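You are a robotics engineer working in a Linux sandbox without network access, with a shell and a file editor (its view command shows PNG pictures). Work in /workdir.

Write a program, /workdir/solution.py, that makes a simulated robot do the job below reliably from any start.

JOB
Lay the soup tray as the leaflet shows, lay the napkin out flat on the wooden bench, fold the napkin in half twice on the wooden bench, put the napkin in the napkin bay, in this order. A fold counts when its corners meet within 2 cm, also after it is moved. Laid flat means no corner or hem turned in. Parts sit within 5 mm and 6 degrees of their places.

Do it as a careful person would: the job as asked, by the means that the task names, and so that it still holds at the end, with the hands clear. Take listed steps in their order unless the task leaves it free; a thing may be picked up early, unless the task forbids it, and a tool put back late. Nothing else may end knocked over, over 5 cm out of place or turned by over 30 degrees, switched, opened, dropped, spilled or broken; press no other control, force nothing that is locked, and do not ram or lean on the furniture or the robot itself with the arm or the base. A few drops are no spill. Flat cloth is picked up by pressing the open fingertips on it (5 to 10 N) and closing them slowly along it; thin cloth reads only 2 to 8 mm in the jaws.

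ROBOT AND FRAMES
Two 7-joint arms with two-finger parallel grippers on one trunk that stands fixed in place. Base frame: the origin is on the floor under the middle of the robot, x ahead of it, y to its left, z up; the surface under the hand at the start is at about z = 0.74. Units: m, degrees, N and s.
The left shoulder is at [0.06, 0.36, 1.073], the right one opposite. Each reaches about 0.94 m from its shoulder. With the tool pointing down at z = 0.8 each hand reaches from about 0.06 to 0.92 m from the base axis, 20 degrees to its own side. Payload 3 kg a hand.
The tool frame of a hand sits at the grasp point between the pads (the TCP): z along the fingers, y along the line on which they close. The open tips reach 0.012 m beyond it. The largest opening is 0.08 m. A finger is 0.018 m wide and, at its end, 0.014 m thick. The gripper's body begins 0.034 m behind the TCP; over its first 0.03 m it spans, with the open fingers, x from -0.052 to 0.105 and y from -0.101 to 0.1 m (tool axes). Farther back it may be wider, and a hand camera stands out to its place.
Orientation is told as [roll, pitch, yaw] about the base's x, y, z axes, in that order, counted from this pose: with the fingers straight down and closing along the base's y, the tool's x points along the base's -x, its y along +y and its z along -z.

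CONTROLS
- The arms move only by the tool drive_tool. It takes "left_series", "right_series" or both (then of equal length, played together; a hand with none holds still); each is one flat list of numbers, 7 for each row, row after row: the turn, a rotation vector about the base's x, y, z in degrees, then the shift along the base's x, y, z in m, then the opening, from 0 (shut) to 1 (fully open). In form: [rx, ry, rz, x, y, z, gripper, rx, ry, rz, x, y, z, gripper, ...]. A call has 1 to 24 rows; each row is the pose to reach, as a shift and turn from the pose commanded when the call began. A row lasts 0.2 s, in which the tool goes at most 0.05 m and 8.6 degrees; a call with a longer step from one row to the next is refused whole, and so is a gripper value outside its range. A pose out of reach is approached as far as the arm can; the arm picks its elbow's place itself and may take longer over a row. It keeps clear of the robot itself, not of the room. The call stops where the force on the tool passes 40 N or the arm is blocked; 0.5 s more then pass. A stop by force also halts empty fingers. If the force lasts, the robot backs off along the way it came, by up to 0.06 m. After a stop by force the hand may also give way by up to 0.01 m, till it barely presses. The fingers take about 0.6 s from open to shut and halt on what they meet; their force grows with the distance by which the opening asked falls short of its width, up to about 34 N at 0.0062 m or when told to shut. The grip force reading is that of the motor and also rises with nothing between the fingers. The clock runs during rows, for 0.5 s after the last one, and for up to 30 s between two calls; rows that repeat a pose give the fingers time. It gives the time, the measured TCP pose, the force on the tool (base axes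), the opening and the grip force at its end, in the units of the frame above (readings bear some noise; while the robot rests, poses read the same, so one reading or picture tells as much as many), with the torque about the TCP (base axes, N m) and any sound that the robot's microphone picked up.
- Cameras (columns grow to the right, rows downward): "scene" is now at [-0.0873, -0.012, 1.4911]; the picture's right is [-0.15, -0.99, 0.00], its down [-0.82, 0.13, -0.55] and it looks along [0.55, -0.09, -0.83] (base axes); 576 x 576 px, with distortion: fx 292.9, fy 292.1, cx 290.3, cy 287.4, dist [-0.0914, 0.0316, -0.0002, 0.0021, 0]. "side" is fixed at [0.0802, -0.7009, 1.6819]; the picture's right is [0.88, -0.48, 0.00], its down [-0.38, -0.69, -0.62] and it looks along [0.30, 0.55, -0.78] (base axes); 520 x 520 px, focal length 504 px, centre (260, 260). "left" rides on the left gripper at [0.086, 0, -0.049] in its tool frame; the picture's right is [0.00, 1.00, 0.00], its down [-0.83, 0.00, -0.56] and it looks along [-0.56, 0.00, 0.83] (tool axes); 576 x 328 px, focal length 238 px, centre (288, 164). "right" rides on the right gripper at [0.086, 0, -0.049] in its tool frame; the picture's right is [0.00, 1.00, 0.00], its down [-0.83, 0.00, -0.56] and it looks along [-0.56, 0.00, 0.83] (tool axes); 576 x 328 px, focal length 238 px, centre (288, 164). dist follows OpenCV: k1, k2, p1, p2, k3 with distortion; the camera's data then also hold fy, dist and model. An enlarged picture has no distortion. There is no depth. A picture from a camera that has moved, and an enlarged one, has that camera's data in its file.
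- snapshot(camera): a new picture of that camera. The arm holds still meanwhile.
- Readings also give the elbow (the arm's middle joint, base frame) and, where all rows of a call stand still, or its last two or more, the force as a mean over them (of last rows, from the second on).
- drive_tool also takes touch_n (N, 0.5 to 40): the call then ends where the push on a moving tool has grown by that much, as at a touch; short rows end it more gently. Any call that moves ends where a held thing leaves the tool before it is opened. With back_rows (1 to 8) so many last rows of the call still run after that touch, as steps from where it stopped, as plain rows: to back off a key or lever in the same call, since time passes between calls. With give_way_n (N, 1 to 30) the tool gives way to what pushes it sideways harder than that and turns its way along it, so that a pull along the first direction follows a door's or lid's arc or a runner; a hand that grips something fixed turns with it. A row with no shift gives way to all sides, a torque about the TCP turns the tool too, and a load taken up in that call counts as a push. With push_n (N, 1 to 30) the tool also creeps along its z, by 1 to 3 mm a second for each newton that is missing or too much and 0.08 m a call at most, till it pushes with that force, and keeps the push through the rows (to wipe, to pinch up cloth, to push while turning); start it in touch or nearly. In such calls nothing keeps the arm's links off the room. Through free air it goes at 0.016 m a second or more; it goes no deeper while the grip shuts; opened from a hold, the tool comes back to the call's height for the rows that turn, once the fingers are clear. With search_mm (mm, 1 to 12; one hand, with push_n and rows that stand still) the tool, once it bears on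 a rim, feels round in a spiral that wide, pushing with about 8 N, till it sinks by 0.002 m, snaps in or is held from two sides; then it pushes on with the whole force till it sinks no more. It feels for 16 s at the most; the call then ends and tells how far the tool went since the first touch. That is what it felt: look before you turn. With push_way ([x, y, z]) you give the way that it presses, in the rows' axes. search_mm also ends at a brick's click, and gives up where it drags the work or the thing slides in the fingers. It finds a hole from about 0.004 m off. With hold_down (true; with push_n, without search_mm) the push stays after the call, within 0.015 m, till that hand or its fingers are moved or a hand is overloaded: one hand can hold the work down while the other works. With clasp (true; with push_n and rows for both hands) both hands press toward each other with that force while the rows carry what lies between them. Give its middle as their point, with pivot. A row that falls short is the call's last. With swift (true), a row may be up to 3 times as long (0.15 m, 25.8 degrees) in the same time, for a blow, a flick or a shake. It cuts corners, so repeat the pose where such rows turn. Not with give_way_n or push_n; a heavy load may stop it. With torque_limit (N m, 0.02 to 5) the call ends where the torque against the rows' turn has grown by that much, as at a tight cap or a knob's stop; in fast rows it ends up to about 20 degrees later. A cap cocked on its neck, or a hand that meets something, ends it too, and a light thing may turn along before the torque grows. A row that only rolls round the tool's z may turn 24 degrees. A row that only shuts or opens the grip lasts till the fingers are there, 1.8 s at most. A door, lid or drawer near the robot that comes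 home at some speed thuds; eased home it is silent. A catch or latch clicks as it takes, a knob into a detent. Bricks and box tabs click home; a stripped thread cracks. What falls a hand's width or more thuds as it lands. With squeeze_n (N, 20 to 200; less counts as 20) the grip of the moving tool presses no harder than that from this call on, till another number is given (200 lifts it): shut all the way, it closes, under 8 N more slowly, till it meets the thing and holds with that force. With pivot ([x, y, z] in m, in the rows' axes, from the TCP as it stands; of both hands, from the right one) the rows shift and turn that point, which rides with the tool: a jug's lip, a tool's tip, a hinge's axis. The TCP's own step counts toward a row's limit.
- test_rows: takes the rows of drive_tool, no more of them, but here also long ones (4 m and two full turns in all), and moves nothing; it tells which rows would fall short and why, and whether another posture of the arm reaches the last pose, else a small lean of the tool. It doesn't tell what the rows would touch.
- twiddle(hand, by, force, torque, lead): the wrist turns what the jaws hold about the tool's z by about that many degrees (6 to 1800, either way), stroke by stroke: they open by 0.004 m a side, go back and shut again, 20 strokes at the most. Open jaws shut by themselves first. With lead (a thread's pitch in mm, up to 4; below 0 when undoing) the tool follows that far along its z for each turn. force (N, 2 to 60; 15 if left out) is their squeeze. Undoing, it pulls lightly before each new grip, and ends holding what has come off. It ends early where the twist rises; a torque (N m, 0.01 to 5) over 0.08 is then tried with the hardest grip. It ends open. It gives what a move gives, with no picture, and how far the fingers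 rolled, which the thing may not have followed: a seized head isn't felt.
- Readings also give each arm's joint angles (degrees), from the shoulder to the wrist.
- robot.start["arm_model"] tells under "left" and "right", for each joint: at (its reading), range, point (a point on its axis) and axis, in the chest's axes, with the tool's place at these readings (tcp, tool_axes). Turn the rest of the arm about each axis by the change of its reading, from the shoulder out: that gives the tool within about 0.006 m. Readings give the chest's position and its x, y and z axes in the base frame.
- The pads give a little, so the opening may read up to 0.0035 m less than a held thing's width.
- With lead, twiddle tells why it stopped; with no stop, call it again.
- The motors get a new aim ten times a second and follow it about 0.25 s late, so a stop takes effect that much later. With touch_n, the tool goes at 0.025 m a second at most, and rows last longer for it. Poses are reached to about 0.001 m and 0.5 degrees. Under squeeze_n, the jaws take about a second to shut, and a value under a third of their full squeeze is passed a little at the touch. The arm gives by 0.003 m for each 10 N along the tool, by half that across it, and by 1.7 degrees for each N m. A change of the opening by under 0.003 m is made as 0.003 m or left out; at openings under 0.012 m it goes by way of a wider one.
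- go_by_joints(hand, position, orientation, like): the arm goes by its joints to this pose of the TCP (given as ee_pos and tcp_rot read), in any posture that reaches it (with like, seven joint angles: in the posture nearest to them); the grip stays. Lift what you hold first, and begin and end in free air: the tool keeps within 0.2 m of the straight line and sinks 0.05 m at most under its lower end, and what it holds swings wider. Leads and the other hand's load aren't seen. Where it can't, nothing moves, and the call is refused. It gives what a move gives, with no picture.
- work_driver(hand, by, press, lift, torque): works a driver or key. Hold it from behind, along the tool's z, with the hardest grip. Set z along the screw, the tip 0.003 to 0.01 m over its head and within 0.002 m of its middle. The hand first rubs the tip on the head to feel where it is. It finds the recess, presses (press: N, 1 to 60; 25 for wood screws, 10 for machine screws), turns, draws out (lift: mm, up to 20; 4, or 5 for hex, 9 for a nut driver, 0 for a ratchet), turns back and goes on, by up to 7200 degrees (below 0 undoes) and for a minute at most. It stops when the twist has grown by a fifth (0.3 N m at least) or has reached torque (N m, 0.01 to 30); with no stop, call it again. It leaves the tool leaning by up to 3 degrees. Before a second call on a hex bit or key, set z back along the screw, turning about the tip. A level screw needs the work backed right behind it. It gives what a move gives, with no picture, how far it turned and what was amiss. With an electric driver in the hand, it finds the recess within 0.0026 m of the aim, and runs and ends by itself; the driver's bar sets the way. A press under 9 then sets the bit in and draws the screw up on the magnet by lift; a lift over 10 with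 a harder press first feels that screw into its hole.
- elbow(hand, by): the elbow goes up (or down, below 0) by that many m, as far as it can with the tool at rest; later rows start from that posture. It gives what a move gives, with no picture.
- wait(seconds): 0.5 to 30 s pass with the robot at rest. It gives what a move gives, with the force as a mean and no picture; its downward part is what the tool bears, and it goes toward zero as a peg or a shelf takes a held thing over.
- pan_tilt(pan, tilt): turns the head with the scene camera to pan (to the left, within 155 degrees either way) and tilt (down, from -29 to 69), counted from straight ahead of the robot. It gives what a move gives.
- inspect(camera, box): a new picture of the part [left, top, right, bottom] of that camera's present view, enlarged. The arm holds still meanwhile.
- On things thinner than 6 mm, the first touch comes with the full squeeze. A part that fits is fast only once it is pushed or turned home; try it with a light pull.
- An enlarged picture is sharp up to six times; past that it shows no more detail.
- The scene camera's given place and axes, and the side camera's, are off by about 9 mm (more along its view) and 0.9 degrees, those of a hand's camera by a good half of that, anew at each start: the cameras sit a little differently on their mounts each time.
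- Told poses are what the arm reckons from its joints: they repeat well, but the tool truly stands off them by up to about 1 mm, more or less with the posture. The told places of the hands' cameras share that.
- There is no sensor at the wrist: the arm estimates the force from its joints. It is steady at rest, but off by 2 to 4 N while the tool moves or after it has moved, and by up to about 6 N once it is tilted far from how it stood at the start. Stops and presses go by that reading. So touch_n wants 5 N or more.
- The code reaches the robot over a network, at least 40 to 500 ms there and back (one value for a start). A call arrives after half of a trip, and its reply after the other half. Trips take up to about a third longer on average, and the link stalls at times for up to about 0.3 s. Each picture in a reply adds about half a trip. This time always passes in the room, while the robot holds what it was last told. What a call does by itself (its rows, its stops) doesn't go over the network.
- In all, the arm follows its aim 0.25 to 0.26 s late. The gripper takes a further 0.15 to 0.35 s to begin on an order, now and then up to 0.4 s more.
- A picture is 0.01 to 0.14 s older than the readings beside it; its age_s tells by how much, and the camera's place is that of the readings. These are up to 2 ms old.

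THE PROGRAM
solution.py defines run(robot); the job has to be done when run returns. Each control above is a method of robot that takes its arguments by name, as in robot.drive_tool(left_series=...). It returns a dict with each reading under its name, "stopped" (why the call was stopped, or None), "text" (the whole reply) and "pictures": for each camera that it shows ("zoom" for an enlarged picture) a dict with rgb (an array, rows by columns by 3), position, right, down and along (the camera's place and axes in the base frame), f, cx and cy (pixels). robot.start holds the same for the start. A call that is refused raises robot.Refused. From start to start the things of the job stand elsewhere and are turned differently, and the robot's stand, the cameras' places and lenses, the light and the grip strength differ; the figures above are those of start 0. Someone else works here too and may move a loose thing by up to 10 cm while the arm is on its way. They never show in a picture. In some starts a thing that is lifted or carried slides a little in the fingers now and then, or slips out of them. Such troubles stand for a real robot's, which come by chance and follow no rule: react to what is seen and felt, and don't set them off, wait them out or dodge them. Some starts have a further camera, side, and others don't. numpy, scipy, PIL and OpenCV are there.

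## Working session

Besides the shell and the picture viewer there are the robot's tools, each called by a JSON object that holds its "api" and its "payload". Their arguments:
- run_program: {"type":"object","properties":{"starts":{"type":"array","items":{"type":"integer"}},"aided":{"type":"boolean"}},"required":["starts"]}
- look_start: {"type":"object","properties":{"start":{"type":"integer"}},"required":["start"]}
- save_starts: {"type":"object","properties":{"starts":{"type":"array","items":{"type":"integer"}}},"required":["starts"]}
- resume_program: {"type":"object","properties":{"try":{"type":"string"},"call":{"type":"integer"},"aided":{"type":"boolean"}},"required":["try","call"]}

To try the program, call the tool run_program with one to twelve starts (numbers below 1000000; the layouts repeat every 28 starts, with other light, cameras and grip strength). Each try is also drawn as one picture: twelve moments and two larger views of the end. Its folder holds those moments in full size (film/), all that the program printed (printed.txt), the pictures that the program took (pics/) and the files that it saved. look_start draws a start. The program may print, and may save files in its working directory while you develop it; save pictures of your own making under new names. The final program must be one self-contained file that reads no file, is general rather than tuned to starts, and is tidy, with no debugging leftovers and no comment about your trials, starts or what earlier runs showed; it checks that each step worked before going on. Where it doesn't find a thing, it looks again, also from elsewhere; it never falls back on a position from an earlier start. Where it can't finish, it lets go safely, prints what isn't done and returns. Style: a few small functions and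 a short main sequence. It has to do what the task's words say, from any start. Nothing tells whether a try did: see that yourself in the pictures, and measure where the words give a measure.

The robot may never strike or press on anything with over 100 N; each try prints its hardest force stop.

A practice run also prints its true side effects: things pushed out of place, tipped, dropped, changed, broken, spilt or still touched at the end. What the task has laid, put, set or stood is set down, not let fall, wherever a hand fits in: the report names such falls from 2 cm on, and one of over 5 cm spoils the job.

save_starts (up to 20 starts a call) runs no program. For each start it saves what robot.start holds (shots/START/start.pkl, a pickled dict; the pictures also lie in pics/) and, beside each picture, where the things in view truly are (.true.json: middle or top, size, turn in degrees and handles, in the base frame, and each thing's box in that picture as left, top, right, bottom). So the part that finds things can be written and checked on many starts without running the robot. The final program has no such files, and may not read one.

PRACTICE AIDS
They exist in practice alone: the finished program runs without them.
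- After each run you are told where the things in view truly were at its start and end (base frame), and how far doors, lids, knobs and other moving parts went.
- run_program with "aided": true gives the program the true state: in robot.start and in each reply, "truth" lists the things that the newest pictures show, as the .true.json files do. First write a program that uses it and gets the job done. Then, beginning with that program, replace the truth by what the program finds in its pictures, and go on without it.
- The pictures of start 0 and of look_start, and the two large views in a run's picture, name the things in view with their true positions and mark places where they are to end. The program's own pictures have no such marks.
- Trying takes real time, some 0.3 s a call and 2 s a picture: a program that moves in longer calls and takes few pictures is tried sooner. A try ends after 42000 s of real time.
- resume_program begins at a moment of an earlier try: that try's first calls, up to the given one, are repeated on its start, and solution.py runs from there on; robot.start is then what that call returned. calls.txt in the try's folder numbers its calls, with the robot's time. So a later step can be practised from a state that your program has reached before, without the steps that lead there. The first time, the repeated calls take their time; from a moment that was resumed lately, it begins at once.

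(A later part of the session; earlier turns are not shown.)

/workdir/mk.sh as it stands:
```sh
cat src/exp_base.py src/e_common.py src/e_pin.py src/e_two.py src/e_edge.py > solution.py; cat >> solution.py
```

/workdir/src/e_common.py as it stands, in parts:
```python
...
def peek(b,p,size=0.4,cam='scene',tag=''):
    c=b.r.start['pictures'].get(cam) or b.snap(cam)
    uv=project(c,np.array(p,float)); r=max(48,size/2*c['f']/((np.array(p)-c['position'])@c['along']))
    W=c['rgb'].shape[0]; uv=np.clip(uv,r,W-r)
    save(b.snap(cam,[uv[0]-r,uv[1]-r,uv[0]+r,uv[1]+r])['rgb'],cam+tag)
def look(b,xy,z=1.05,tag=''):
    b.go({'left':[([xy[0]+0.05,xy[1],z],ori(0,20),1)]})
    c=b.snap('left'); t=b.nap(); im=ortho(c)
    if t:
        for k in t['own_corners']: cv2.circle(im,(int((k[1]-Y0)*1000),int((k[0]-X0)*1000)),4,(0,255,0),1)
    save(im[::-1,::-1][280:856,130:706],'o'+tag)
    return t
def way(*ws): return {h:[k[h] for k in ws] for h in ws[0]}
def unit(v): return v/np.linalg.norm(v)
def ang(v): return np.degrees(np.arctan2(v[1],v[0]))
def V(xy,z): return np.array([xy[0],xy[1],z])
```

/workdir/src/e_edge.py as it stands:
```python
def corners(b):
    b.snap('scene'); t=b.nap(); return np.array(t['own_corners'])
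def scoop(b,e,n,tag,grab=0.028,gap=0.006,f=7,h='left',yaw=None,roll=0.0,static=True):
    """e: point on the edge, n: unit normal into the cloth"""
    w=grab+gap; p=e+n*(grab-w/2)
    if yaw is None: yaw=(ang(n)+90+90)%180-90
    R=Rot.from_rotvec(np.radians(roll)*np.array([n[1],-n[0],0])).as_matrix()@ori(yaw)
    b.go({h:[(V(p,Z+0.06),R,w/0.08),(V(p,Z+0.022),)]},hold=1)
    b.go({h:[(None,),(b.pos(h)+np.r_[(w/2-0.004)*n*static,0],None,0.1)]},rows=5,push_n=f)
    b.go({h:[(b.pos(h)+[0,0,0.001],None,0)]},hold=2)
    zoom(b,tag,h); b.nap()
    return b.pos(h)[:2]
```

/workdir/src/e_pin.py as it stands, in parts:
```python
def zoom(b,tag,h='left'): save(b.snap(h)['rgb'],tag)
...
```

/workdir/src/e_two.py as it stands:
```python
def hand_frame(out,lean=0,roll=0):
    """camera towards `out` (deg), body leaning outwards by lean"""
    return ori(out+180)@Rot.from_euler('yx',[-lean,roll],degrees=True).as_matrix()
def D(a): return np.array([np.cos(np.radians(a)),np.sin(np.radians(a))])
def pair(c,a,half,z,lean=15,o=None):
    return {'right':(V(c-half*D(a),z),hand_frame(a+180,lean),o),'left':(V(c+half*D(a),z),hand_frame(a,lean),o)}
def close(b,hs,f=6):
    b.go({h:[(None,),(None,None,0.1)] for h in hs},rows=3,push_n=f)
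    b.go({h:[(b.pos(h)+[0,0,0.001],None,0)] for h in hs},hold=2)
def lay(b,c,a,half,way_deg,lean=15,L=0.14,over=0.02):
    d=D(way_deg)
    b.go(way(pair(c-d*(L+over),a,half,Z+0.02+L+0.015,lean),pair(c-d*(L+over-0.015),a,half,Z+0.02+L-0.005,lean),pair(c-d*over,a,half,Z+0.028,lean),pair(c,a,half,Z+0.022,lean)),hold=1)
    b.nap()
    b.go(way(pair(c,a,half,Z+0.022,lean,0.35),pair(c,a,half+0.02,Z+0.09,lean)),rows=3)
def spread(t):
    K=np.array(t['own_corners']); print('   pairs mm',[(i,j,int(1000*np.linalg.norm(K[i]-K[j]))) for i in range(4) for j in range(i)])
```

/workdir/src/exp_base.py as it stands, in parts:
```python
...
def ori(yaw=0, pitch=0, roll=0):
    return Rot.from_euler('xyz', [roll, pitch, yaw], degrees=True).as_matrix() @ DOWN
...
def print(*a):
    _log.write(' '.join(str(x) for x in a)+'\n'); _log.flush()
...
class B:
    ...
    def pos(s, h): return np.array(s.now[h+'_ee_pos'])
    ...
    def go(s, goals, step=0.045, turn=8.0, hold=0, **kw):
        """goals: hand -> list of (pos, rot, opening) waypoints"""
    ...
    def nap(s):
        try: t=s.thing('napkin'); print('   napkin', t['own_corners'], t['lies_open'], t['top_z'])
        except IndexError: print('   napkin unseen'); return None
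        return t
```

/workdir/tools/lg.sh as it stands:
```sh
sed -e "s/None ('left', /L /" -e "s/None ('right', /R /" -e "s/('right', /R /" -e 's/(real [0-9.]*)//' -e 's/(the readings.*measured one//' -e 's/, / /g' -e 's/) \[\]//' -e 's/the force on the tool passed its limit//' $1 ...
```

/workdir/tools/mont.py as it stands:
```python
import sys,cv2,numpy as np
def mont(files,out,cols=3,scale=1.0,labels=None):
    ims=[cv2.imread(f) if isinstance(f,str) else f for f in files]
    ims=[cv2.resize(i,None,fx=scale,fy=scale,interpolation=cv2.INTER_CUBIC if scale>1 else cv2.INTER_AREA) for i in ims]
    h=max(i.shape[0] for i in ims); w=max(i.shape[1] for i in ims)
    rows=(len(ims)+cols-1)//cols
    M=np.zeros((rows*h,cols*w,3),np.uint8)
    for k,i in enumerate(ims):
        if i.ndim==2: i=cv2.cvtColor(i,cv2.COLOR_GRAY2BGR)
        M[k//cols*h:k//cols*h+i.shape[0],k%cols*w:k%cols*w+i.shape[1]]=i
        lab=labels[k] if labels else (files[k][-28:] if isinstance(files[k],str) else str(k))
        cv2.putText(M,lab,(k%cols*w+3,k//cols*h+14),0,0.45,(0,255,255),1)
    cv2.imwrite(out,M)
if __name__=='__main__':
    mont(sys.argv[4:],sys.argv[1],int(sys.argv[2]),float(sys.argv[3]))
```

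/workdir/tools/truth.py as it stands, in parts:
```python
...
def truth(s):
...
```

```bash
cd /workdir; d=$(ls -d runs/* | tail -1); echo $d; bash tools/lg.sh $d/log.txt 200; python tools/mont.py view/m.png 3 0.7 $d/v*.png
```

```text
runs/022_start6
   napkin [[0.44 0.232 0.741] [0.433 0.244 0.742] [0.441 0.54 0.744] [0.447 0.536 0.741]] 0.51 0.759
go 116.5  L [0.4982 0.247 0.7624] [0.2 0.0 -0.3] [0.7 0.3 0.4] 0.0378 0.1
go 119.7  L [0.4988 0.2616 0.7538] [0.1 -0.3 -0.5] [0.1 -1.1 7.0] 0.0077 0.2
go 120.8  L [0.4987 0.2623 0.7539] [0.1 0.1 -0.5] [0.7 -1.1 4.7] 0.0024 15.8
   napkin [[0.461 0.228 0.741] [0.453 0.239 0.75] [0.44 0.534 0.744] [0.446 0.53 0.741]] 0.46 0.767
go 124.0  L [0.4981 0.2707 1.0482] [0.1 0.0 -0.4] [-0.1 1.4 -0.9] 0.0024 16.0
   napkin [[0.521 0.23 1.0] [0.476 0.231 1.031] [0.455 0.287 0.761] [0.477 0.278 0.74]] 0.1 1.061
go 126.8  L [0.4989 0.4449 0.8599] [0.1 0.0 -0.4] [1.0 -0.6 0.2] 0.0024 15.9
   napkin [[0.529 0.414 0.807] [0.467 0.408 0.841] [0.452 0.302 0.741] [0.5 0.268 0.742]] 0.28 0.872
free [0.476 0.285] held [0.498 0.411]
go 129.5  L [0.5381 0.3138 0.7626] [0.1 0.0 -0.4] [0.5 1.8 0.2] 0.0024 16.4
   napkin [[0.54 0.36 0.744] [0.509 0.301 0.742] [0.457 0.287 0.741] [0.511 0.253 0.742]] 0.24 0.784
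go 131.4  L [0.5381 0.2985 0.8191] [0.2 -0.1 -0.5] [-0.7 1.4 -1.1] 0.0365 0.1
go 133.3  L [0.5496 0.3501 1.0509] [-0.3 20.0 0.0] [0.3 -0.2 -1.3] 0.0796 0.0
   napkin [[0.542 0.359 0.744] [0.508 0.298 0.742] [0.457 0.284 0.741] [0.513 0.249 0.742]] 0.26 0.782
   pairs mm [(1 0 69) (2 0 113) (2 1 52) (3 0 113) (3 1 49) (3 2 66)]
```

View /workdir/view/m.png

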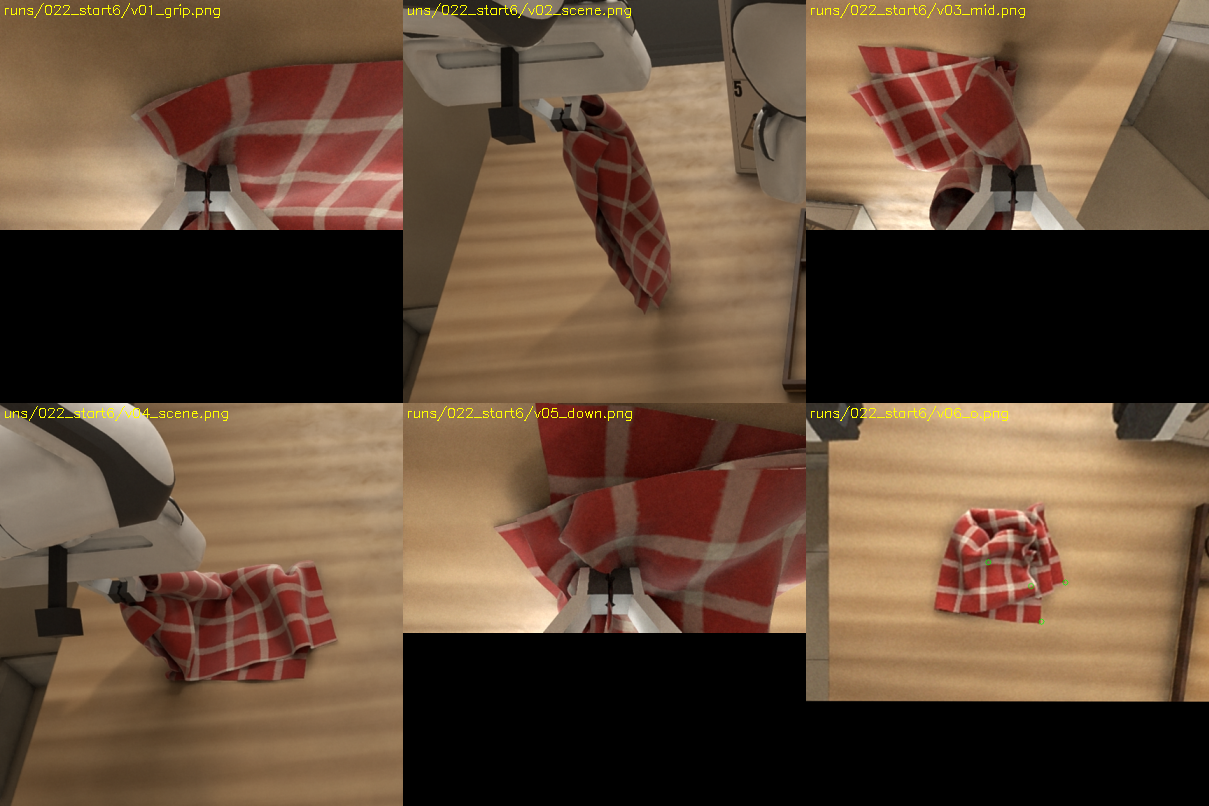

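```bash
cd /workdir; cat tools/truth.py; python - <<'E'
import sys; sys.path.insert(0,'tools')
from truth import truth
import numpy as np
def box(t):
    a=np.radians(t['yaw']); R=np.array([[np.cos(a),-np.sin(a)],[np.sin(a),np.cos(a)]])
    return np.array([[i*t['size'][0]/2,j*t['size'][1]/2] for i in (-1,1) for j in (-1,1)])@R.T+t['centre'][:2]
T=truth(0); print(type(T))
for s in range(28):
    T=truth(s); g=lambda n:[t for t in (T if isinstance(T,list) else T.values()) if t['name']==n][0]
    try:
        tr=box(g('soup tray')); lf=box(g('tray leaflet')); be=g('wooden bench'); bay=g('napkin bay'); nk=g('napkin')
        bc=be.get('centre') or be.get('top'); by=bay.get('centre') or bay.get('top')
        print(s,'tray x %.2f-%.2f ymax %.2f'%(tr[:,0].min(),tr[:,0].max(),tr[:,1].max()),'yaw',round(g('soup tray')['yaw']),'bay',np.round(by[:2],2),'leaf xmin %.2f ymax %.2f'%(lf[:,0].min(),lf[:,1].max()),'front %.2f left %.2f'%(bc[0]-.39,bc[1]+.68),'nap',np.round(nk['centre'][:2],2))
    except Exception as e: print(s,e)
E
```

```text
import json
def truth(s):
    seen=[]
    for c in ['scene','left','right','side']:
        try: d=json.load(open(f'/workdir/shots/{s}/pics/000_{c}.true.json'))
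        except: continue
        for t in d['things']:
            p=t.get('centre',t.get('top'))
            if not any(u['name']==t['name'] and u.get('centre',u.get('top'))==p for u in seen): seen.append(t)
    return seen
<class 'list'>
0 tray x 0.27-0.60 ymax 0.04 yaw 179 bay [ 0.5  -0.07] leaf xmin 0.68 ymax 0.16 front 0.24 left 0.58 nap [0.8  0.34]
1 tray x 0.27-0.61 ymax 0.00 yaw -178 bay [ 0.5 -0.1] leaf xmin 0.68 ymax 0.04 front 0.24 left 0.48 nap [0.78 0.27]
2 tray x 0.30-0.60 ymax 0.03 yaw -90 bay [ 0.41 -0.07] leaf xmin 0.65 ymax 0.24 front 0.29 left 0.58 nap [0.81 0.38]
3 tray x 0.33-0.65 ymax 0.10 yaw -87 bay [ 0.44 -0.01] leaf xmin 0.69 ymax 0.11 front 0.29 left 0.53 nap [0.81 0.34]
4 tray x 0.26-0.56 ymax 0.10 yaw -90 bay [ 0.36 -0.01] leaf xmin 0.63 ymax 0.11 front 0.24 left 0.58 nap [0.81 0.38]
5 tray x 0.26-0.59 ymax 0.08 yaw -95 bay [ 0.38 -0.03] leaf xmin 0.61 ymax 0.20 front 0.24 left 0.58 nap [0.8  0.34]
6 tray x 0.29-0.62 ymax 0.11 yaw -97 bay [ 0.41 -0.01] leaf xmin 0.65 ymax 0.17 front 0.24 left 0.58 nap [0.83 0.41]
7 tray x 0.25-0.61 ymax -0.06 yaw 174 bay [ 0.5  -0.19] leaf xmin 0.65 ymax 0.11 front 0.24 left 0.48 nap [0.76 0.25]
8 tray x 0.28-0.67 ymax 0.06 yaw -167 bay [ 0.53 -0.06] leaf xmin 0.72 ymax 0.10 front 0.29 left 0.53 nap [0.86 0.32]
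9 tray x 0.27-0.61 ymax 0.05 yaw -97 bay [ 0.4  -0.07] leaf xmin 0.63 ymax 0.12 front 0.24 left 0.53 nap [0.76 0.35]
10 tray x 0.25-0.61 ymax 0.14 yaw -79 bay [ 0.37 -0.  ] leaf xmin 0.64 ymax 0.16 front 0.24 left 0.58 nap [0.82 0.38]
11 tray x 0.25-0.63 ymax 0.27 yaw -75 bay [0.38 0.12] leaf xmin 0.67 ymax 0.22 front 0.24 left 0.68 nap [0.77 0.46]
12 tray x 0.26-0.61 ymax 0.09 yaw 5 bay [ 0.38 -0.12] leaf xmin 0.64 ymax 0.17 front 0.24 left 0.58 nap [0.85 0.37]
13 tray x 0.30-0.62 ymax 0.15 yaw 87 bay [ 0.5  -0.08] leaf xmin 0.66 ymax 0.04 front 0.24 left 0.58 nap [0.82 0.35]
14 tray x 0.31-0.66 ymax 0.02 yaw -99 bay [ 0.45 -0.09] leaf xmin 0.69 ymax 0.11 front 0.29 left 0.53 nap [0.83 0.36]
15 tray x 0.27-0.60 ymax 0.13 yaw 180 bay [0.5  0.03] leaf xmin 0.65 ymax 0.17 front 0.24 left 0.58 nap [0.82 0.38]
16 tray x 0.33-0.64 ymax 0.09 yaw -89 bay [ 0.44 -0.02] leaf xmin 0.69 ymax 0.19 front 0.29 left 0.63 nap [0.84 0.45]
17 tray x 0.25-0.58 ymax 0.16 yaw -96 bay [0.37 0.04] leaf xmin 0.66 ymax 0.17 front 0.24 left 0.58 nap [0.82 0.4 ]
18 tray x 0.26-0.60 ymax 0.12 yaw -179 bay [0.49 0.01] leaf xmin 0.64 ymax 0.20 front 0.24 left 0.58 nap [0.81 0.36]
19 tray x 0.32-0.65 ymax 0.01 yaw -96 bay [ 0.45 -0.1 ] leaf xmin 0.69 ymax -0.06 front 0.29 left 0.48 nap [0.79 0.3 ]
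20 tray x 0.25-0.55 ymax 0.07 yaw -90 bay [ 0.35 -0.04] leaf xmin 0.65 ymax 0.15 front 0.24 left 0.58 nap [0.79 0.4 ]
21 tray x 0.27-0.62 ymax 0.13 yaw 100 bay [ 0.5  -0.11] leaf xmin 0.65 ymax 0.16 front 0.24 left 0.58 nap [0.81 0.37]
22 tray x 0.29-0.67 ymax 0.10 yaw 107 bay [ 0.54 -0.14] leaf xmin 0.69 ymax 0.08 front 0.29 left 0.58 nap [0.81 0.38]
23 tray x 0.29-0.67 ymax 0.04 yaw 105 bay [ 0.54 -0.2 ] leaf xmin 0.70 ymax 0.04 front 0.29 left 0.53 nap [0.83 0.36]
24 tray x 0.27-0.61 ymax 0.05 yaw -82 bay [ 0.38 -0.08] leaf xmin 0.66 ymax 0.03 front 0.24 left 0.48 nap [0.84 0.3 ]
25 tray x 0.34-0.67 ymax 0.09 yaw 95 bay [ 0.56 -0.15] leaf xmin 0.71 ymax 0.12 front 0.29 left 0.53 nap [0.83 0.35]
26 tray x 0.25-0.59 ymax 0.14 yaw -83 bay [0.37 0.02] leaf xmin 0.64 ymax 0.11 front 0.24 left 0.58 nap [0.78 0.39]
27 tray x 0.26-0.56 ymax 0.01 yaw -89 bay [ 0.36 -0.09] leaf xmin 0.63 ymax 0.10 front 0.24 left 0.53 nap [0.84 0.35]
```

```bash
cd /workdir; awk '/^def run/,0' runs/016_start6/solution.py; bash tools/lg.sh runs/016_start6/log.txt | head -22
```

```text
def run(robot):
    b=B(robot); b.snap('left'); t=b.nap()
    K=np.array(t['own_corners'])[:,:2]
    R=(K[0]+K[1])/2; L=(K[2]+K[3])/2; c=(L+R)/2; a=ang(L-R); half=0.12
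    b.go(pair(c,a,half+0.02,0.93,o=0.45))
    b.go(way(pair(c,a,half,Z+0.06),pair(c,a,half,Z+0.021)),hold=1)
    close(b,('left','right')); b.nap()
    s=np.array([0.47,0.25]); m=s+0.16*D(110)
    b.go(way(pair(c,a,half,0.93),pair((c+m)/2,55,half,0.93),pair(m,20,half,0.93)))
    peek(b,V(m,0.85),0.5); b.nap()
    lay(b,s,20,half,-70)
    b.go({'right':[([0.35,0.0,1.0],ori(60))],'left':[(b.pos('left')+[0,0.05,0.1],)]})
    t=look(b,(0.47,0.33)); spread(t)
    K=np.array(t['own_corners'])[:,:2]
    e=K.mean(0); u=unit(K[2]+K[3]-K[0]-K[1]); a=ang(u)+90
    c=e-0.072*D(a); half=0.064
    b.go(pair(c,a,half+0.05,0.90,o=0.55))
    b.go(way(pair(c,a,half,Z+0.06),pair(c,a,half,Z+0.04)),hold=1)
    peek(b,V(c,0.85),0.5)
    b.go({'right':[pair(c,a,half,Z+0.022)['right']]},hold=1)
    close(b,('right',)); b.nap(); zoom(b,'l')
    b.go({'left':[pair(c,a,half,Z+0.022)['left']]},hold=1)
    close(b,('left',)); b.nap(); zoom(b,'l')
    b.go(pair(c,a,half,0.93),hold=1); b.nap(); zoom(b,'l')
    lay(b,c-0.03*D(a-90),a,half,a+90)
    b.go({'right':[([0.35,0.0,1.0],ori(60))],'left':[(b.pos('left')+[0,0.05,0.1],)]})
    t=look(b,(0.47,0.33)); spread(t)
   napkin [[0.602 0.231 0.741] [0.296 0.256 0.742] [0.305 0.535 0.741] [0.604 0.531 0.741]] 0.95 0.753
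go 93.7  R [0.4497 0.2479 0.9307] [0.2 -15.2 89.1] [-1.0 -1.7 -1.8] 0.037 0.2) ('left' [0.4556 0.5277 0.9306] [0.0 -14.9 -91.1] [-1.0 0.9 -1.4] 0.0359 0.0
go 96.0  R [0.4488 0.2678 0.7613] [-0.1 -14.8 89.2] [-2.3 -1.7 -0.3] 0.037 0.1) ('left' [0.4531 0.5095 0.7605] [0.0 -14.9 -91.1] [0.2 0.4 -0.7] 0.0359 0.0
go 100.0  L [0.4538 0.5075 0.7553] [0.1 -14.7 -91.3] [-1.1 1.5 6.6] 0.0073 0.1) R [0.4492 0.2712 0.7554] [-0.1 -14.9 89.0] [-2.6 -0.6 5.7] 0.007 0.6
go 101.6  L [0.4533 0.507 0.7554] [0.1 -14.9 -91.2] [-0.9 0.7 2.7] 0.002 17.2) R [0.449 0.2711 0.7555] [-0.2 -15.0 89.0] [-2.5 -0.9 4.2] 0.002 17.9
   napkin [[0.584 0.23 0.741] [0.315 0.249 0.742] [0.323 0.546 0.742] [0.588 0.534 0.741]] 0.88 0.762
go 105.4  R [0.3024 0.3587 0.9268] [0.0 -15.0 20.1] [-1.2 -0.4 -1.8] 0.002 17.9) ('left' [0.5273 0.4411 0.9289] [0.0 -14.9 -159.8] [-1.0 1.6 -0.7] 0.002 16.6
   napkin [[0.277 0.329 0.776] [0.285 0.353 0.774] [0.555 0.46 0.779] [0.555 0.438 0.778]] 0.1 0.93
go 108.0  R [0.3573 0.209 0.7621] [0.0 -15.0 19.7] [-1.8 -2.2 0.0] 0.002 18.2) ('left' [0.5829 0.2913 0.762] [0.0 -15.2 -160.2] [-1.9 1.2 0.3] 0.002 16.4
   napkin [[0.279 0.322 0.741] [0.288 0.329 0.741] [0.567 0.43 0.744] [0.564 0.425 0.741]] 0.48 0.763
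go 109.8  R [0.3383 0.2017 0.8291] [0.0 -15.0 20.3] [-0.8 -1.8 -0.5] 0.0279 0.1) ('left' [0.6017 0.2986 0.8299] [0.0 -15.2 -160.1] [-0.4 -0.5 -2.2] 0.0279 0.1
go 111.6  R [0.3494 0.0005 1.0008] [0.0 -0.4 59.7] [-0.6 -1.5 -1.1] 0.0279 0.1) ('left' [0.6023 0.3486 0.9295] [0.0 -15.2 -160.1] [-1.1 -0.3 -0.6] 0.0279 0.1
go 116.4  L [0.5194 0.3296 1.0512] [-0.1 20.2 -0.1] [0.9 0.9 -0.9] 0.0781 0.1
   napkin [[0.279 0.322 0.741] [0.288 0.329 0.741] [0.567 0.43 0.744] [0.564 0.426 0.741]] 0.5 0.761
   pairs mm [(1 0 11) (2 0 307) (2 1 296) (3 0 303) (3 1 292) (3 2 5)]
go 119.2  R [0.4891 0.2021 0.9] [-0.1 -14.6 110.2] [-0.8 -1.7 -1.2] 0.0429 0.1) ('left' [0.4104 0.4152 0.8997] [0.2 -14.9 -70.3] [-0.8 0.4 0.1] 0.0436 0.0
go 121.2  R [0.4703 0.2488 0.7804] [0.1 -15.0 110.0] [-1.5 -1.3 -1.1] 0.0429 0.0) ('left' [0.4277 0.3702 0.7792] [-0.1 -15.2 -69.6] [-0.5 0.0 0.5] 0.0436 0.0
go 122.4  R [0.4716 0.2488 0.7614] [0.0 -15.3 110.0] [-3.2 -2.5 -0.9] 0.0429 0.1
go 125.8  R [0.4708 0.2519 0.7553] [-0.2 -15.2 110.1] [-1.4 -2.0 5.3] 0.0075 0.2
go 127.1  R [0.4701 0.2515 0.7554] [-0.3 -15.2 110.1] [-1.3 -1.2 3.7] 0.002 16.2
   napkin [[0.286 0.309 0.741] [0.295 0.316 0.741] [0.57 0.416 0.745] [0.567 0.416 0.741]] 0.48 0.76
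go 128.2  L [0.4266 0.3696 0.7626] [0.0 -14.9 -70.1] [-0.5 0.6 0.7] 0.0436 0.1
```

```bash
cd /workdir; cat >> src/e_edge.py <<'E'
def scoop2(b,e,a,half,n,grab=0.030,gap=0.006,f=7,static=1,roll=0):
    w=grab+gap; p=e+n*(grab-w/2)
    def pr(hf,z,o=None):
        g=pair(p,a,hf,z,15,o); Q=Rot.from_rotvec(np.radians(roll)*np.array([n[1],-n[0],0])).as_matrix()
        return {h:(v[0],Q@v[1],v[2]) for h,v in g.items()}
    b.go(pr(half+0.04,0.88,w/0.08))
    b.go(way(pr(half+0.003,Z+0.06),pr(half+0.003,Z+0.024)),hold=1)
    hs=('left','right')
    b.go({h:[(None,),(b.pos(h)+np.r_[(w/2-0.004)*n*static,0],None,0.1)] for h in hs},rows=5,push_n=f)
    b.go({h:[(b.pos(h)+[0,0,0.001],None,0)] for h in hs},hold=2)
    b.nap()
    return (b.pos('left')+b.pos('right'))[:2]/2
def away(b):
    b.go({'right':[(b.pos('right')+[0,-0.04,0.08],),([0.35,-0.1,1.0],ori(60))],'left':[(b.pos('left')+[0,0.04,0.08],),(b.pos('left')+[0,0.05,0.15],)]})
E
bash mk.sh <<'E'
def run(robot):
    b=B(robot); half=0.12; a=12
    s=np.array([0.46,0.17]); m=s+0.16*D(a+90)
    b.go(pair(m,a,half,0.93))
    lay(b,s,a,half,a-90)
    away(b)
    t=look(b,(0.47,0.28)); spread(t)
E
```

```text
(no output)
```

{"api": "resume_program", "payload": {"try": "016_start6", "call": 44, "aided": true}}

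```text
start 6: the program ran to its end; ended at 120 s after 6 calls; force stops 0; side effects: none; picture: runs/023_start6/film.png
truly, at the start (base frame, m): soup tray middle [0.454, -0.077, 0.751], turned -97.0 degrees; straw bowl stand middle [0.269, -0.413, 0.762], turned -96.0 degrees; clay soup bowl middle [0.304, -0.546, 0.781], turned -171.0 degrees; soup bowl lid middle [0.432, -0.456, 0.771], turned -88.0 degrees; sauce dish middle [0.563, -0.413, 0.767], turned -88.0 degrees; sauce dish middle [0.541, -0.547, 0.767], turned -50.0 degrees; sauce dish middle [0.429, -0.552, 0.767], turned -81.0 degrees; cork coaster middle [0.42, -0.352, 0.757], turned -88.0 degrees; red clay tumbler middle [0.504, -0.349, 0.786], turned -88.0 degrees; salt shaker middle [0.664, -0.412, 0.769], turned 148.0 degrees; napkin middle [0.834, 0.411, 0.758], its own corners [[0.805, 0.379, 0.741], [0.777, 0.456, 0.78], [0.783, 0.482, 0.741], [0.909, 0.354, 0.741]], 26% lying open; wooden bench top [0.63, -0.1, 0.74], turned -90.0 degrees; napkin bay top [0.414, -0.01, 0.746], turned -97.0 degrees; tray leaflet middle [0.785, -0.052, 0.873], turned -101.0 degrees; table ware board middle [0.429, -0.438, 0.745], turned -88.0 degrees
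truly, at the end (base frame, m): soup tray middle [0.454, -0.077, 0.751], turned -97.0 degrees; straw bowl stand middle [0.269, -0.413, 0.762], turned -96.0 degrees; clay soup bowl middle [0.304, -0.546, 0.781], turned -171.0 degrees; soup bowl lid middle [0.432, -0.456, 0.771], turned -88.0 degrees; sauce dish middle [0.563, -0.413, 0.767], turned -88.0 degrees; sauce dish middle [0.541, -0.547, 0.767], turned -50.0 degrees; sauce dish middle [0.429, -0.552, 0.767], turned -81.0 degrees; cork coaster middle [0.42, -0.352, 0.757], turned -88.0 degrees; red clay tumbler middle [0.504, -0.349, 0.786], turned -88.0 degrees; salt shaker middle [0.664, -0.412, 0.769], turned 148.0 degrees; napkin middle [0.447, 0.233, 0.743], its own corners [[0.281, 0.268, 0.741], [0.291, 0.275, 0.741], [0.582, 0.334, 0.745], [0.577, 0.331, 0.741]], 50% lying open; wooden bench top [0.63, -0.1, 0.74], turned -90.0 degrees; napkin bay top [0.414, -0.01, 0.746], turned -97.0 degrees; table ware board middle [0.429, -0.438, 0.745], turned -88.0 degrees
```

```bash
cd /workdir; d=$(ls -d runs/* | tail -1); echo $d; bash tools/lg.sh $d/log.txt 200; tail -3 $d/calls.txt; python tools/mont.py view/m.png 3 0.7 $d/v*.png
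```

```text
runs/023_start6
go 107.4  R [0.3094 0.3018 0.9303] [0.1 -14.7 11.8] [-1.5 -0.7 1.9] 0.002 17.7) ('left' [0.5442 0.3526 0.9299] [-0.1 -15.2 -168.2] [-0.7 0.7 -1.2] 0.002 17.3
go 109.5  R [0.3424 0.1459 0.7617] [-0.1 -15.1 11.9] [-0.8 -1.0 -0.2] 0.002 17.8) ('left' [0.5779 0.1945 0.7619] [0.0 -14.9 -168.2] [-0.2 1.4 -1.2] 0.002 17.0
   napkin [[0.281 0.268 0.741] [0.291 0.274 0.741] [0.582 0.334 0.744] [0.577 0.331 0.741]] 0.48 0.763
go 112.0  R [0.3227 0.1408 0.8297] [-0.1 -15.1 11.9] [-1.3 -2.0 -1.8] 0.0279 0.0) ('left' [0.597 0.1992 0.8293] [0.0 -14.9 -168.1] [-1.1 0.7 0.7] 0.0279 0.1
go 114.4  R [0.35 -0.1002 0.9997] [0.4 -0.2 60.1] [0.1 -1.1 -2.6] 0.0279 0.0) ('left' [0.5975 0.249 0.9792] [0.0 -15.0 -168.0] [0.6 1.0 -2.3] 0.0279 0.1
go 119.4  L [0.5194 0.2798 1.0506] [0.2 19.7 0.1] [0.0 0.2 -2.1] 0.0779 0.0
   napkin [[0.281 0.268 0.741] [0.291 0.275 0.741] [0.582 0.334 0.745] [0.577 0.331 0.741]] 0.5 0.76
   pairs mm [(1 0 12) (2 0 308) (2 1 296) (3 0 302) (3 1 291) (3 2 7)]
48 114.4 s drive_tool
49 119.4 s drive_tool
50 119.5 s snapshot
```

```bash
cd /workdir; bash mk.sh <<'E'
def run(robot):
    b=B(robot); K=corners(b)[:,:2]
    u=unit(K[2]+K[3]-K[0]-K[1]); a=ang(u)+90; v=D(a); n=-u; half=0.061
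    e=K[2:].mean(0)-0.074*v; g=0.030
    p=scoop2(b,e,a,half,n,grab=g); zoom(b,'l'); zoom(b,'r','right')
    top=Z+0.012+0.30-g; h=e-0.01*u
    b.go(way(pair(p+0.12*n,a,half,top-0.1),pair(h+0.03*n,a,half,top+0.03),pair(h,a,half,top+0.02)),hold=3)
    peek(b,V(h,0.9),0.45); b.nap()
    b.go(way(pair(h+0.015*n,a,half,top-0.005),pair(h+0.175*n,a,half,top-0.16)),hold=1,step=0.03)
    Q=corners(b)[:,:2]; zoom(b,'mid'); peek(b,V(h+0.1*n,0.8),0.4)
    q=Q[:2].mean(0)+p-K[2:].mean(0)
    b.go(way(pair(q+0.012*n,a,half,Z+0.034),pair(q,a,half,Z+0.023)),hold=1,step=0.03)
    zoom(b,'down'); b.nap()
    b.go(way(pair(q-0.01*n,a,half,Z+0.025,15,0.45),pair(q-0.015*n,a,half+0.01,Z+0.08)),rows=3)
    away(b)
    spread(look(b,(0.5,0.27)))
E
```

```text
(no output)
```

{"api": "resume_program", "payload": {"try": "023_start6", "call": 49, "aided": true}}

```text
start 6: the program ran to its end; ended at 144 s after 21 calls; force stops 0; side effects: none; picture: runs/024_start6/film.png
truly, at the start (base frame, m): soup tray middle [0.454, -0.077, 0.751], turned -97.0 degrees; straw bowl stand middle [0.269, -0.413, 0.762], turned -96.0 degrees; clay soup bowl middle [0.304, -0.546, 0.781], turned -171.0 degrees; soup bowl lid middle [0.432, -0.456, 0.771], turned -88.0 degrees; sauce dish middle [0.563, -0.413, 0.767], turned -88.0 degrees; sauce dish middle [0.541, -0.547, 0.767], turned -50.0 degrees; sauce dish middle [0.429, -0.552, 0.767], turned -81.0 degrees; cork coaster middle [0.42, -0.352, 0.757], turned -88.0 degrees; red clay tumbler middle [0.504, -0.349, 0.786], turned -88.0 degrees; salt shaker middle [0.664, -0.412, 0.769], turned 148.0 degrees; napkin middle [0.834, 0.411, 0.758], its own corners [[0.805, 0.379, 0.741], [0.777, 0.456, 0.78], [0.783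, 0.482, 0.741], [0.909, 0.354, 0.741]], 26% lying open; wooden bench top [0.63, -0.1, 0.74], turned -90.0 degrees; napkin bay top [0.414, -0.01, 0.746], turned -97.0 degrees; tray leaflet middle [0.785, -0.052, 0.873], turned -101.0 degrees; table ware board middle [0.429, -0.438, 0.745], turned -88.0 degrees
truly, at the end (base frame, m): soup tray middle [0.454, -0.077, 0.751], turned -97.0 degrees; straw bowl stand middle [0.269, -0.413, 0.762], turned -96.0 degrees; clay soup bowl middle [0.304, -0.546, 0.781], turned -171.0 degrees; soup bowl lid middle [0.432, -0.456, 0.771], turned -88.0 degrees; sauce dish middle [0.563, -0.413, 0.767], turned -88.0 degrees; sauce dish middle [0.541, -0.547, 0.767], turned -50.0 degrees; sauce dish middle [0.429, -0.552, 0.767], turned -81.0 degrees; cork coaster middle [0.42, -0.352, 0.757], turned -88.0 degrees; red clay tumbler middle [0.504, -0.349, 0.786], turned -88.0 degrees; salt shaker middle [0.664, -0.412, 0.769], turned 148.0 degrees; napkin middle [0.408, 0.195, 0.744], its own corners [[0.353, 0.273, 0.741], [0.363, 0.277, 0.741], [0.353, 0.269, 0.745], [0.461, 0.154, 0.759]], 25% lying open; wooden bench top [0.63, -0.1, 0.74], turned -90.0 degrees; napkin bay top [0.414, -0.01, 0.746], turned -97.0 degrees; table ware board middle [0.429, -0.438, 0.745], turned -88.0 degrees
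```

```bash
cd /workdir; d=$(ls -d runs/* | tail -1); echo $d; bash tools/lg.sh $d/log.txt 200; tail -3 $d/calls.txt; python tools/mont.py view/m.png 4 0.6 $d/v*.png
```

```text
runs/024_start6
   napkin [[0.281 0.268 0.741] [0.291 0.275 0.741] [0.582 0.334 0.745] [0.577 0.331 0.741]] 0.5 0.76
go 122.5  R [0.6032 0.1579 0.8799] [0.2 -14.9 101.7] [-1.9 -2.2 -0.2] 0.035 0.0) ('left' [0.5626 0.3567 0.8801] [0.0 -15.1 -78.3] [-0.8 0.7 0.1] 0.0363 0.1
go 124.6  R [0.5954 0.1953 0.764] [-0.1 -15.1 101.7] [-0.3 -1.2 0.1] 0.035 0.0) ('left' [0.5693 0.3205 0.7636] [0.0 -15.0 -78.2] [-1.2 0.6 -0.3] 0.0363 0.2
go 127.7  L [0.5577 0.3146 0.7557] [-0.3 -14.8 -78.1] [2.7 0.3 8.2] 0.0077 0.1) R [0.5823 0.1971 0.7553] [-0.4 -15.0 101.8] [-1.3 -1.7 7.3] 0.007 0.1
go 128.9  L [0.5571 0.3144 0.7558] [-0.3 -14.8 -78.2] [1.5 1.6 4.9] 0.002 14.7) R [0.5821 0.197 0.7553] [-0.6 -15.1 101.9] [-2.6 -2.6 5.9] 0.0022 18.8
   napkin [[0.285 0.271 0.741] [0.296 0.277 0.741] [0.555 0.324 0.767] [0.574 0.323 0.741]] 0.48 0.768
go 131.5  R [0.4867 0.1754 0.8847] [0.1 -15.0 101.6] [-1.6 0.7 -2.3] 0.0022 19.0) ('left' [0.4697 0.2969 0.8758] [0.0 -15.0 -78.2] [-0.7 -1.8 -1.0] 0.0018 14.4
SHORT  tilt: [-6.5 58.8]
   napkin [[0.293 0.275 0.741] [0.304 0.28 0.741] [0.468 0.307 0.887] [0.506 0.178 0.75]] 0.33 0.888
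go 133.2  R [0.5189 0.1835 0.9302] [0.0 -15.0 101.6] [-2.0 1.9 -2.3] 0.0022 18.7) ('left' [0.489 0.3006 0.9075] [0.1 -15.0 -78.2] [-0.2 -2.6 -1.0] 0.0018 15.1
SHORT  tilt: [-6.5 58.8]
   napkin [[0.351 0.272 0.741] [0.363 0.276 0.741] [0.487 0.31 0.918] [0.516 0.161 0.796]] 0.29 0.931
go 137.0  R [0.3598 0.1366 0.7625] [0.0 -15.0 101.6] [-2.6 -0.6 0.1] 0.0022 18.7) ('left' [0.3344 0.2571 0.7625] [0.0 -14.9 -78.2] [-1.9 -0.8 0.5] 0.0018 14.6
   napkin [[0.352 0.272 0.741] [0.363 0.276 0.741] [0.332 0.267 0.773] [0.459 0.153 0.762]] 0.23 0.775
go 138.9  R [0.376 0.129 0.8189] [0.1 -15.0 102.0] [-2.0 -1.9 -2.2] 0.0361 0.1) ('left' [0.3473 0.2699 0.8192] [0.0 -14.9 -78.2] [-1.5 0.2 -0.6] 0.0363 0.0
go 141.2  R [0.3502 -0.099 1.0004] [0.3 -0.2 59.8] [-2.7 -1.2 -1.5] 0.0361 0.0) ('left' [0.347 0.3207 0.9698] [0.0 -15.0 -78.2] [-1.2 1.2 -1.7] 0.0363 0.0
go 143.9  L [0.5498 0.2698 1.0499] [0.1 20.2 -0.2] [-1.0 0.3 -0.9] 0.0801 0.0
   napkin [[0.353 0.273 0.741] [0.363 0.277 0.741] [0.353 0.269 0.745] [0.461 0.154 0.759]] 0.25 0.769
   pairs mm [(1 0 10) (2 0 5) (2 1 13) (3 0 161) (3 1 158) (3 2 158)]
68 141.2 s drive_tool
69 143.9 s drive_tool
70 144.0 s snapshot
```

View /workdir/view/m.png

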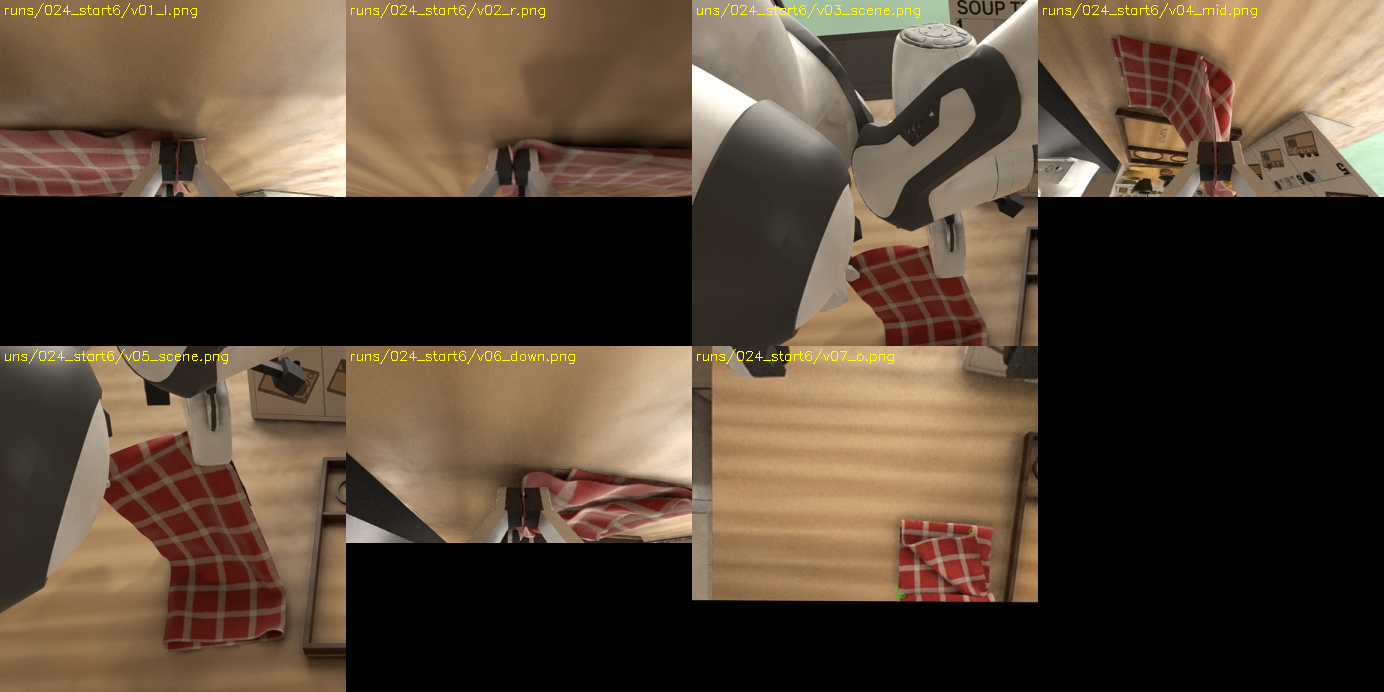

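```bash
cd /workdir; bash mk.sh <<'E'
def run(robot):
    b=B(robot); K=corners(b)[:,:2]
    u=unit(K[2]+K[3]-K[0]-K[1]); a=ang(u)+90; v=D(a); n=-u; half=0.061
    e=K[2:].mean(0)-0.074*v; g=0.028
    print('roll check',Rot.from_rotvec(np.radians(3)*np.array([n[1],-n[0],0])).apply([n[0],n[1],0]))
    p=scoop2(b,e,a,half,n,grab=g,roll=2.5); zoom(b,'l'); zoom(b,'r','right')
    f=K[:2].mean(0)-0.074*v; q=f-g*n
    b.go(way(pair(p+0.04*n,a,half,Z+0.07),pair(p+0.11*n,a,half,Z+0.105),pair(q-0.05*n,a,half,Z+0.075),pair(q,a,half,Z+0.028)),hold=1,step=0.03)
    zoom(b,'down'); b.nap()
    b.go(way(pair(q+0.01*n,a,half,Z+0.03,15,0.6),pair(q+0.015*n,a,half+0.01,Z+0.08)),rows=3)
    zoom(b,'open')
    away(b)
    spread(look(b,(0.45,0.27)))
E
sed -i 's/\[280:856,130:706\]/[300:876,200:776]/' src/e_common.py
```

```text
(no output)
```

{"api": "resume_program", "payload": {"try": "023_start6", "call": 49, "aided": true}}

```text
start 6: the program ran to its end; ended at 141 s after 14 calls; force stops 0; side effects: none; picture: runs/025_start6/film.png
truly, at the start (base frame, m): soup tray middle [0.454, -0.077, 0.751], turned -97.0 degrees; straw bowl stand middle [0.269, -0.413, 0.762], turned -96.0 degrees; clay soup bowl middle [0.304, -0.546, 0.781], turned -171.0 degrees; soup bowl lid middle [0.432, -0.456, 0.771], turned -88.0 degrees; sauce dish middle [0.563, -0.413, 0.767], turned -88.0 degrees; sauce dish middle [0.541, -0.547, 0.767], turned -50.0 degrees; sauce dish middle [0.429, -0.552, 0.767], turned -81.0 degrees; cork coaster middle [0.42, -0.352, 0.757], turned -88.0 degrees; red clay tumbler middle [0.504, -0.349, 0.786], turned -88.0 degrees; salt shaker middle [0.664, -0.412, 0.769], turned 148.0 degrees; napkin middle [0.834, 0.411, 0.758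], its own corners [[0.805, 0.379, 0.741], [0.777, 0.456, 0.78], [0.783, 0.482, 0.741], [0.909, 0.354, 0.741]], 26% lying open; wooden bench top [0.63, -0.1, 0.74], turned -90.0 degrees; napkin bay top [0.414, -0.01, 0.746], turned -97.0 degrees; tray leaflet middle [0.785, -0.052, 0.873], turned -101.0 degrees; table ware board middle [0.429, -0.438, 0.745], turned -88.0 degrees
truly, at the end (base frame, m): soup tray middle [0.454, -0.077, 0.751], turned -97.0 degrees; straw bowl stand middle [0.269, -0.413, 0.762], turned -96.0 degrees; clay soup bowl middle [0.304, -0.546, 0.781], turned -171.0 degrees; soup bowl lid middle [0.432, -0.456, 0.771], turned -88.0 degrees; sauce dish middle [0.563, -0.413, 0.767], turned -88.0 degrees; sauce dish middle [0.541, -0.547, 0.767], turned -50.0 degrees; sauce dish middle [0.429, -0.552, 0.767], turned -81.0 degrees; cork coaster middle [0.42, -0.352, 0.757], turned -88.0 degrees; red clay tumbler middle [0.504, -0.349, 0.786], turned -88.0 degrees; salt shaker middle [0.664, -0.412, 0.769], turned 148.0 degrees; napkin middle [0.386, 0.216, 0.744], its own corners [[0.284, 0.27, 0.741], [0.294, 0.277, 0.741], [0.3, 0.273, 0.743], [0.47, 0.203, 0.759]], 27% lying open; wooden bench top [0.63, -0.1, 0.74], turned -90.0 degrees; napkin bay top [0.414, -0.01, 0.746], turned -97.0 degrees
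```

```bash
cd /workdir; d=$(ls -d runs/* | tail -1); echo $d; bash tools/lg.sh $d/log.txt 200; tail -1 $d/calls.txt; python tools/mont.py view/m.png 3 0.7 $d/v*.png
```

```text
runs/025_start6
   napkin [[0.281 0.268 0.741] [0.291 0.275 0.741] [0.582 0.334 0.745] [0.577 0.331 0.741]] 0.5 0.76
roll check [-0.97773565 -0.20320911  0.05233596]
go 123.1  R [0.604 0.1585 0.8807] [2.4 -14.9 101.0] [-1.8 -1.3 -0.3] 0.0339 0.0) ('left' [0.5636 0.3559 0.881] [-2.5 -14.8 -77.6] [-0.4 0.8 -1.4] 0.0343 0.1
go 126.4  R [0.5966 0.1951 0.764] [2.8 -15.0 101.1] [-2.6 -2.3 -1.2] 0.0339 0.0) ('left' [0.5704 0.3215 0.7635] [-2.7 -14.7 -77.6] [-2.2 -0.8 -0.8] 0.0343 0.0
go 129.1  stopped in row 10 (left hand): the held thing left the tool; the commanded pose is now the measured one ('left' [0.5613 0.3173 0.7557] [-2.5 -14.9 -77.9] [-0.7 -0.3 1.2] 0.0062 0.0) R [0.585
go 131.0  L [0.5614 0.3173 0.7558] [-2.5 -14.9 -77.9] [-0.1 0.8 0.6] 0.0018 21.3) R [0.5863 0.1971 0.7556] [2.5 -15.1 101.3] [-2.2 -2.5 1.9] 0.0022 12.0
   napkin [[0.284 0.27 0.741] [0.295 0.277 0.741] [0.561 0.322 0.768] [0.574 0.323 0.74]] 0.48 0.768
go 134.9  R [0.3735 0.1508 0.7988] [0.0 -15.1 101.7] [-2.6 -2.2 -2.1] 0.0022 12.2) ('left' [0.3527 0.272 0.8035] [0.1 -15.0 -78.1] [0.2 -0.1 -0.6] 0.0018 21.1
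SHORT  tilt: [-6.5 58.8]
   napkin [[0.284 0.27 0.741] [0.295 0.277 0.741] [0.352 0.277 0.816] [0.473 0.204 0.758]] 0.27 0.816
go 137.8  R [0.3284 0.1326 0.8196] [0.0 -15.1 101.7] [-1.4 -1.1 -1.7] 0.0482 0.1) ('left' [0.2994 0.2714 0.82] [0.2 -15.0 -78.1] [-0.2 1.3 -1.1] 0.0477 0.0
go 139.2  R [0.3322 0.0606 0.9164] [0.7 -12.7 94.7] [-1.2 -1.1 -1.9] 0.0482 0.2) ('left' [0.2995 0.3113 0.9] [0.2 -14.9 -78.1] [-0.8 -0.1 -1.5] 0.0477 0.0
SHORT  tilt: [-6.5 58.8]
go 140.5  L [0.3081 0.3082 0.9053] [-0.4 -13.6 -74.7] [-1.0 0.5 -1.1] 0.0508 0.1
SHORT  tilt: [-6.5 58.8]
   napkin [[0.284 0.27 0.741] [0.294 0.277 0.741] [0.3 0.273 0.743] [0.47 0.203 0.759]] 0.27 0.766
   pairs mm [(1 0 12) (2 0 16) (2 1 7) (3 0 198) (3 1 191) (3 2 184)]
63 140.5 s snapshot
```

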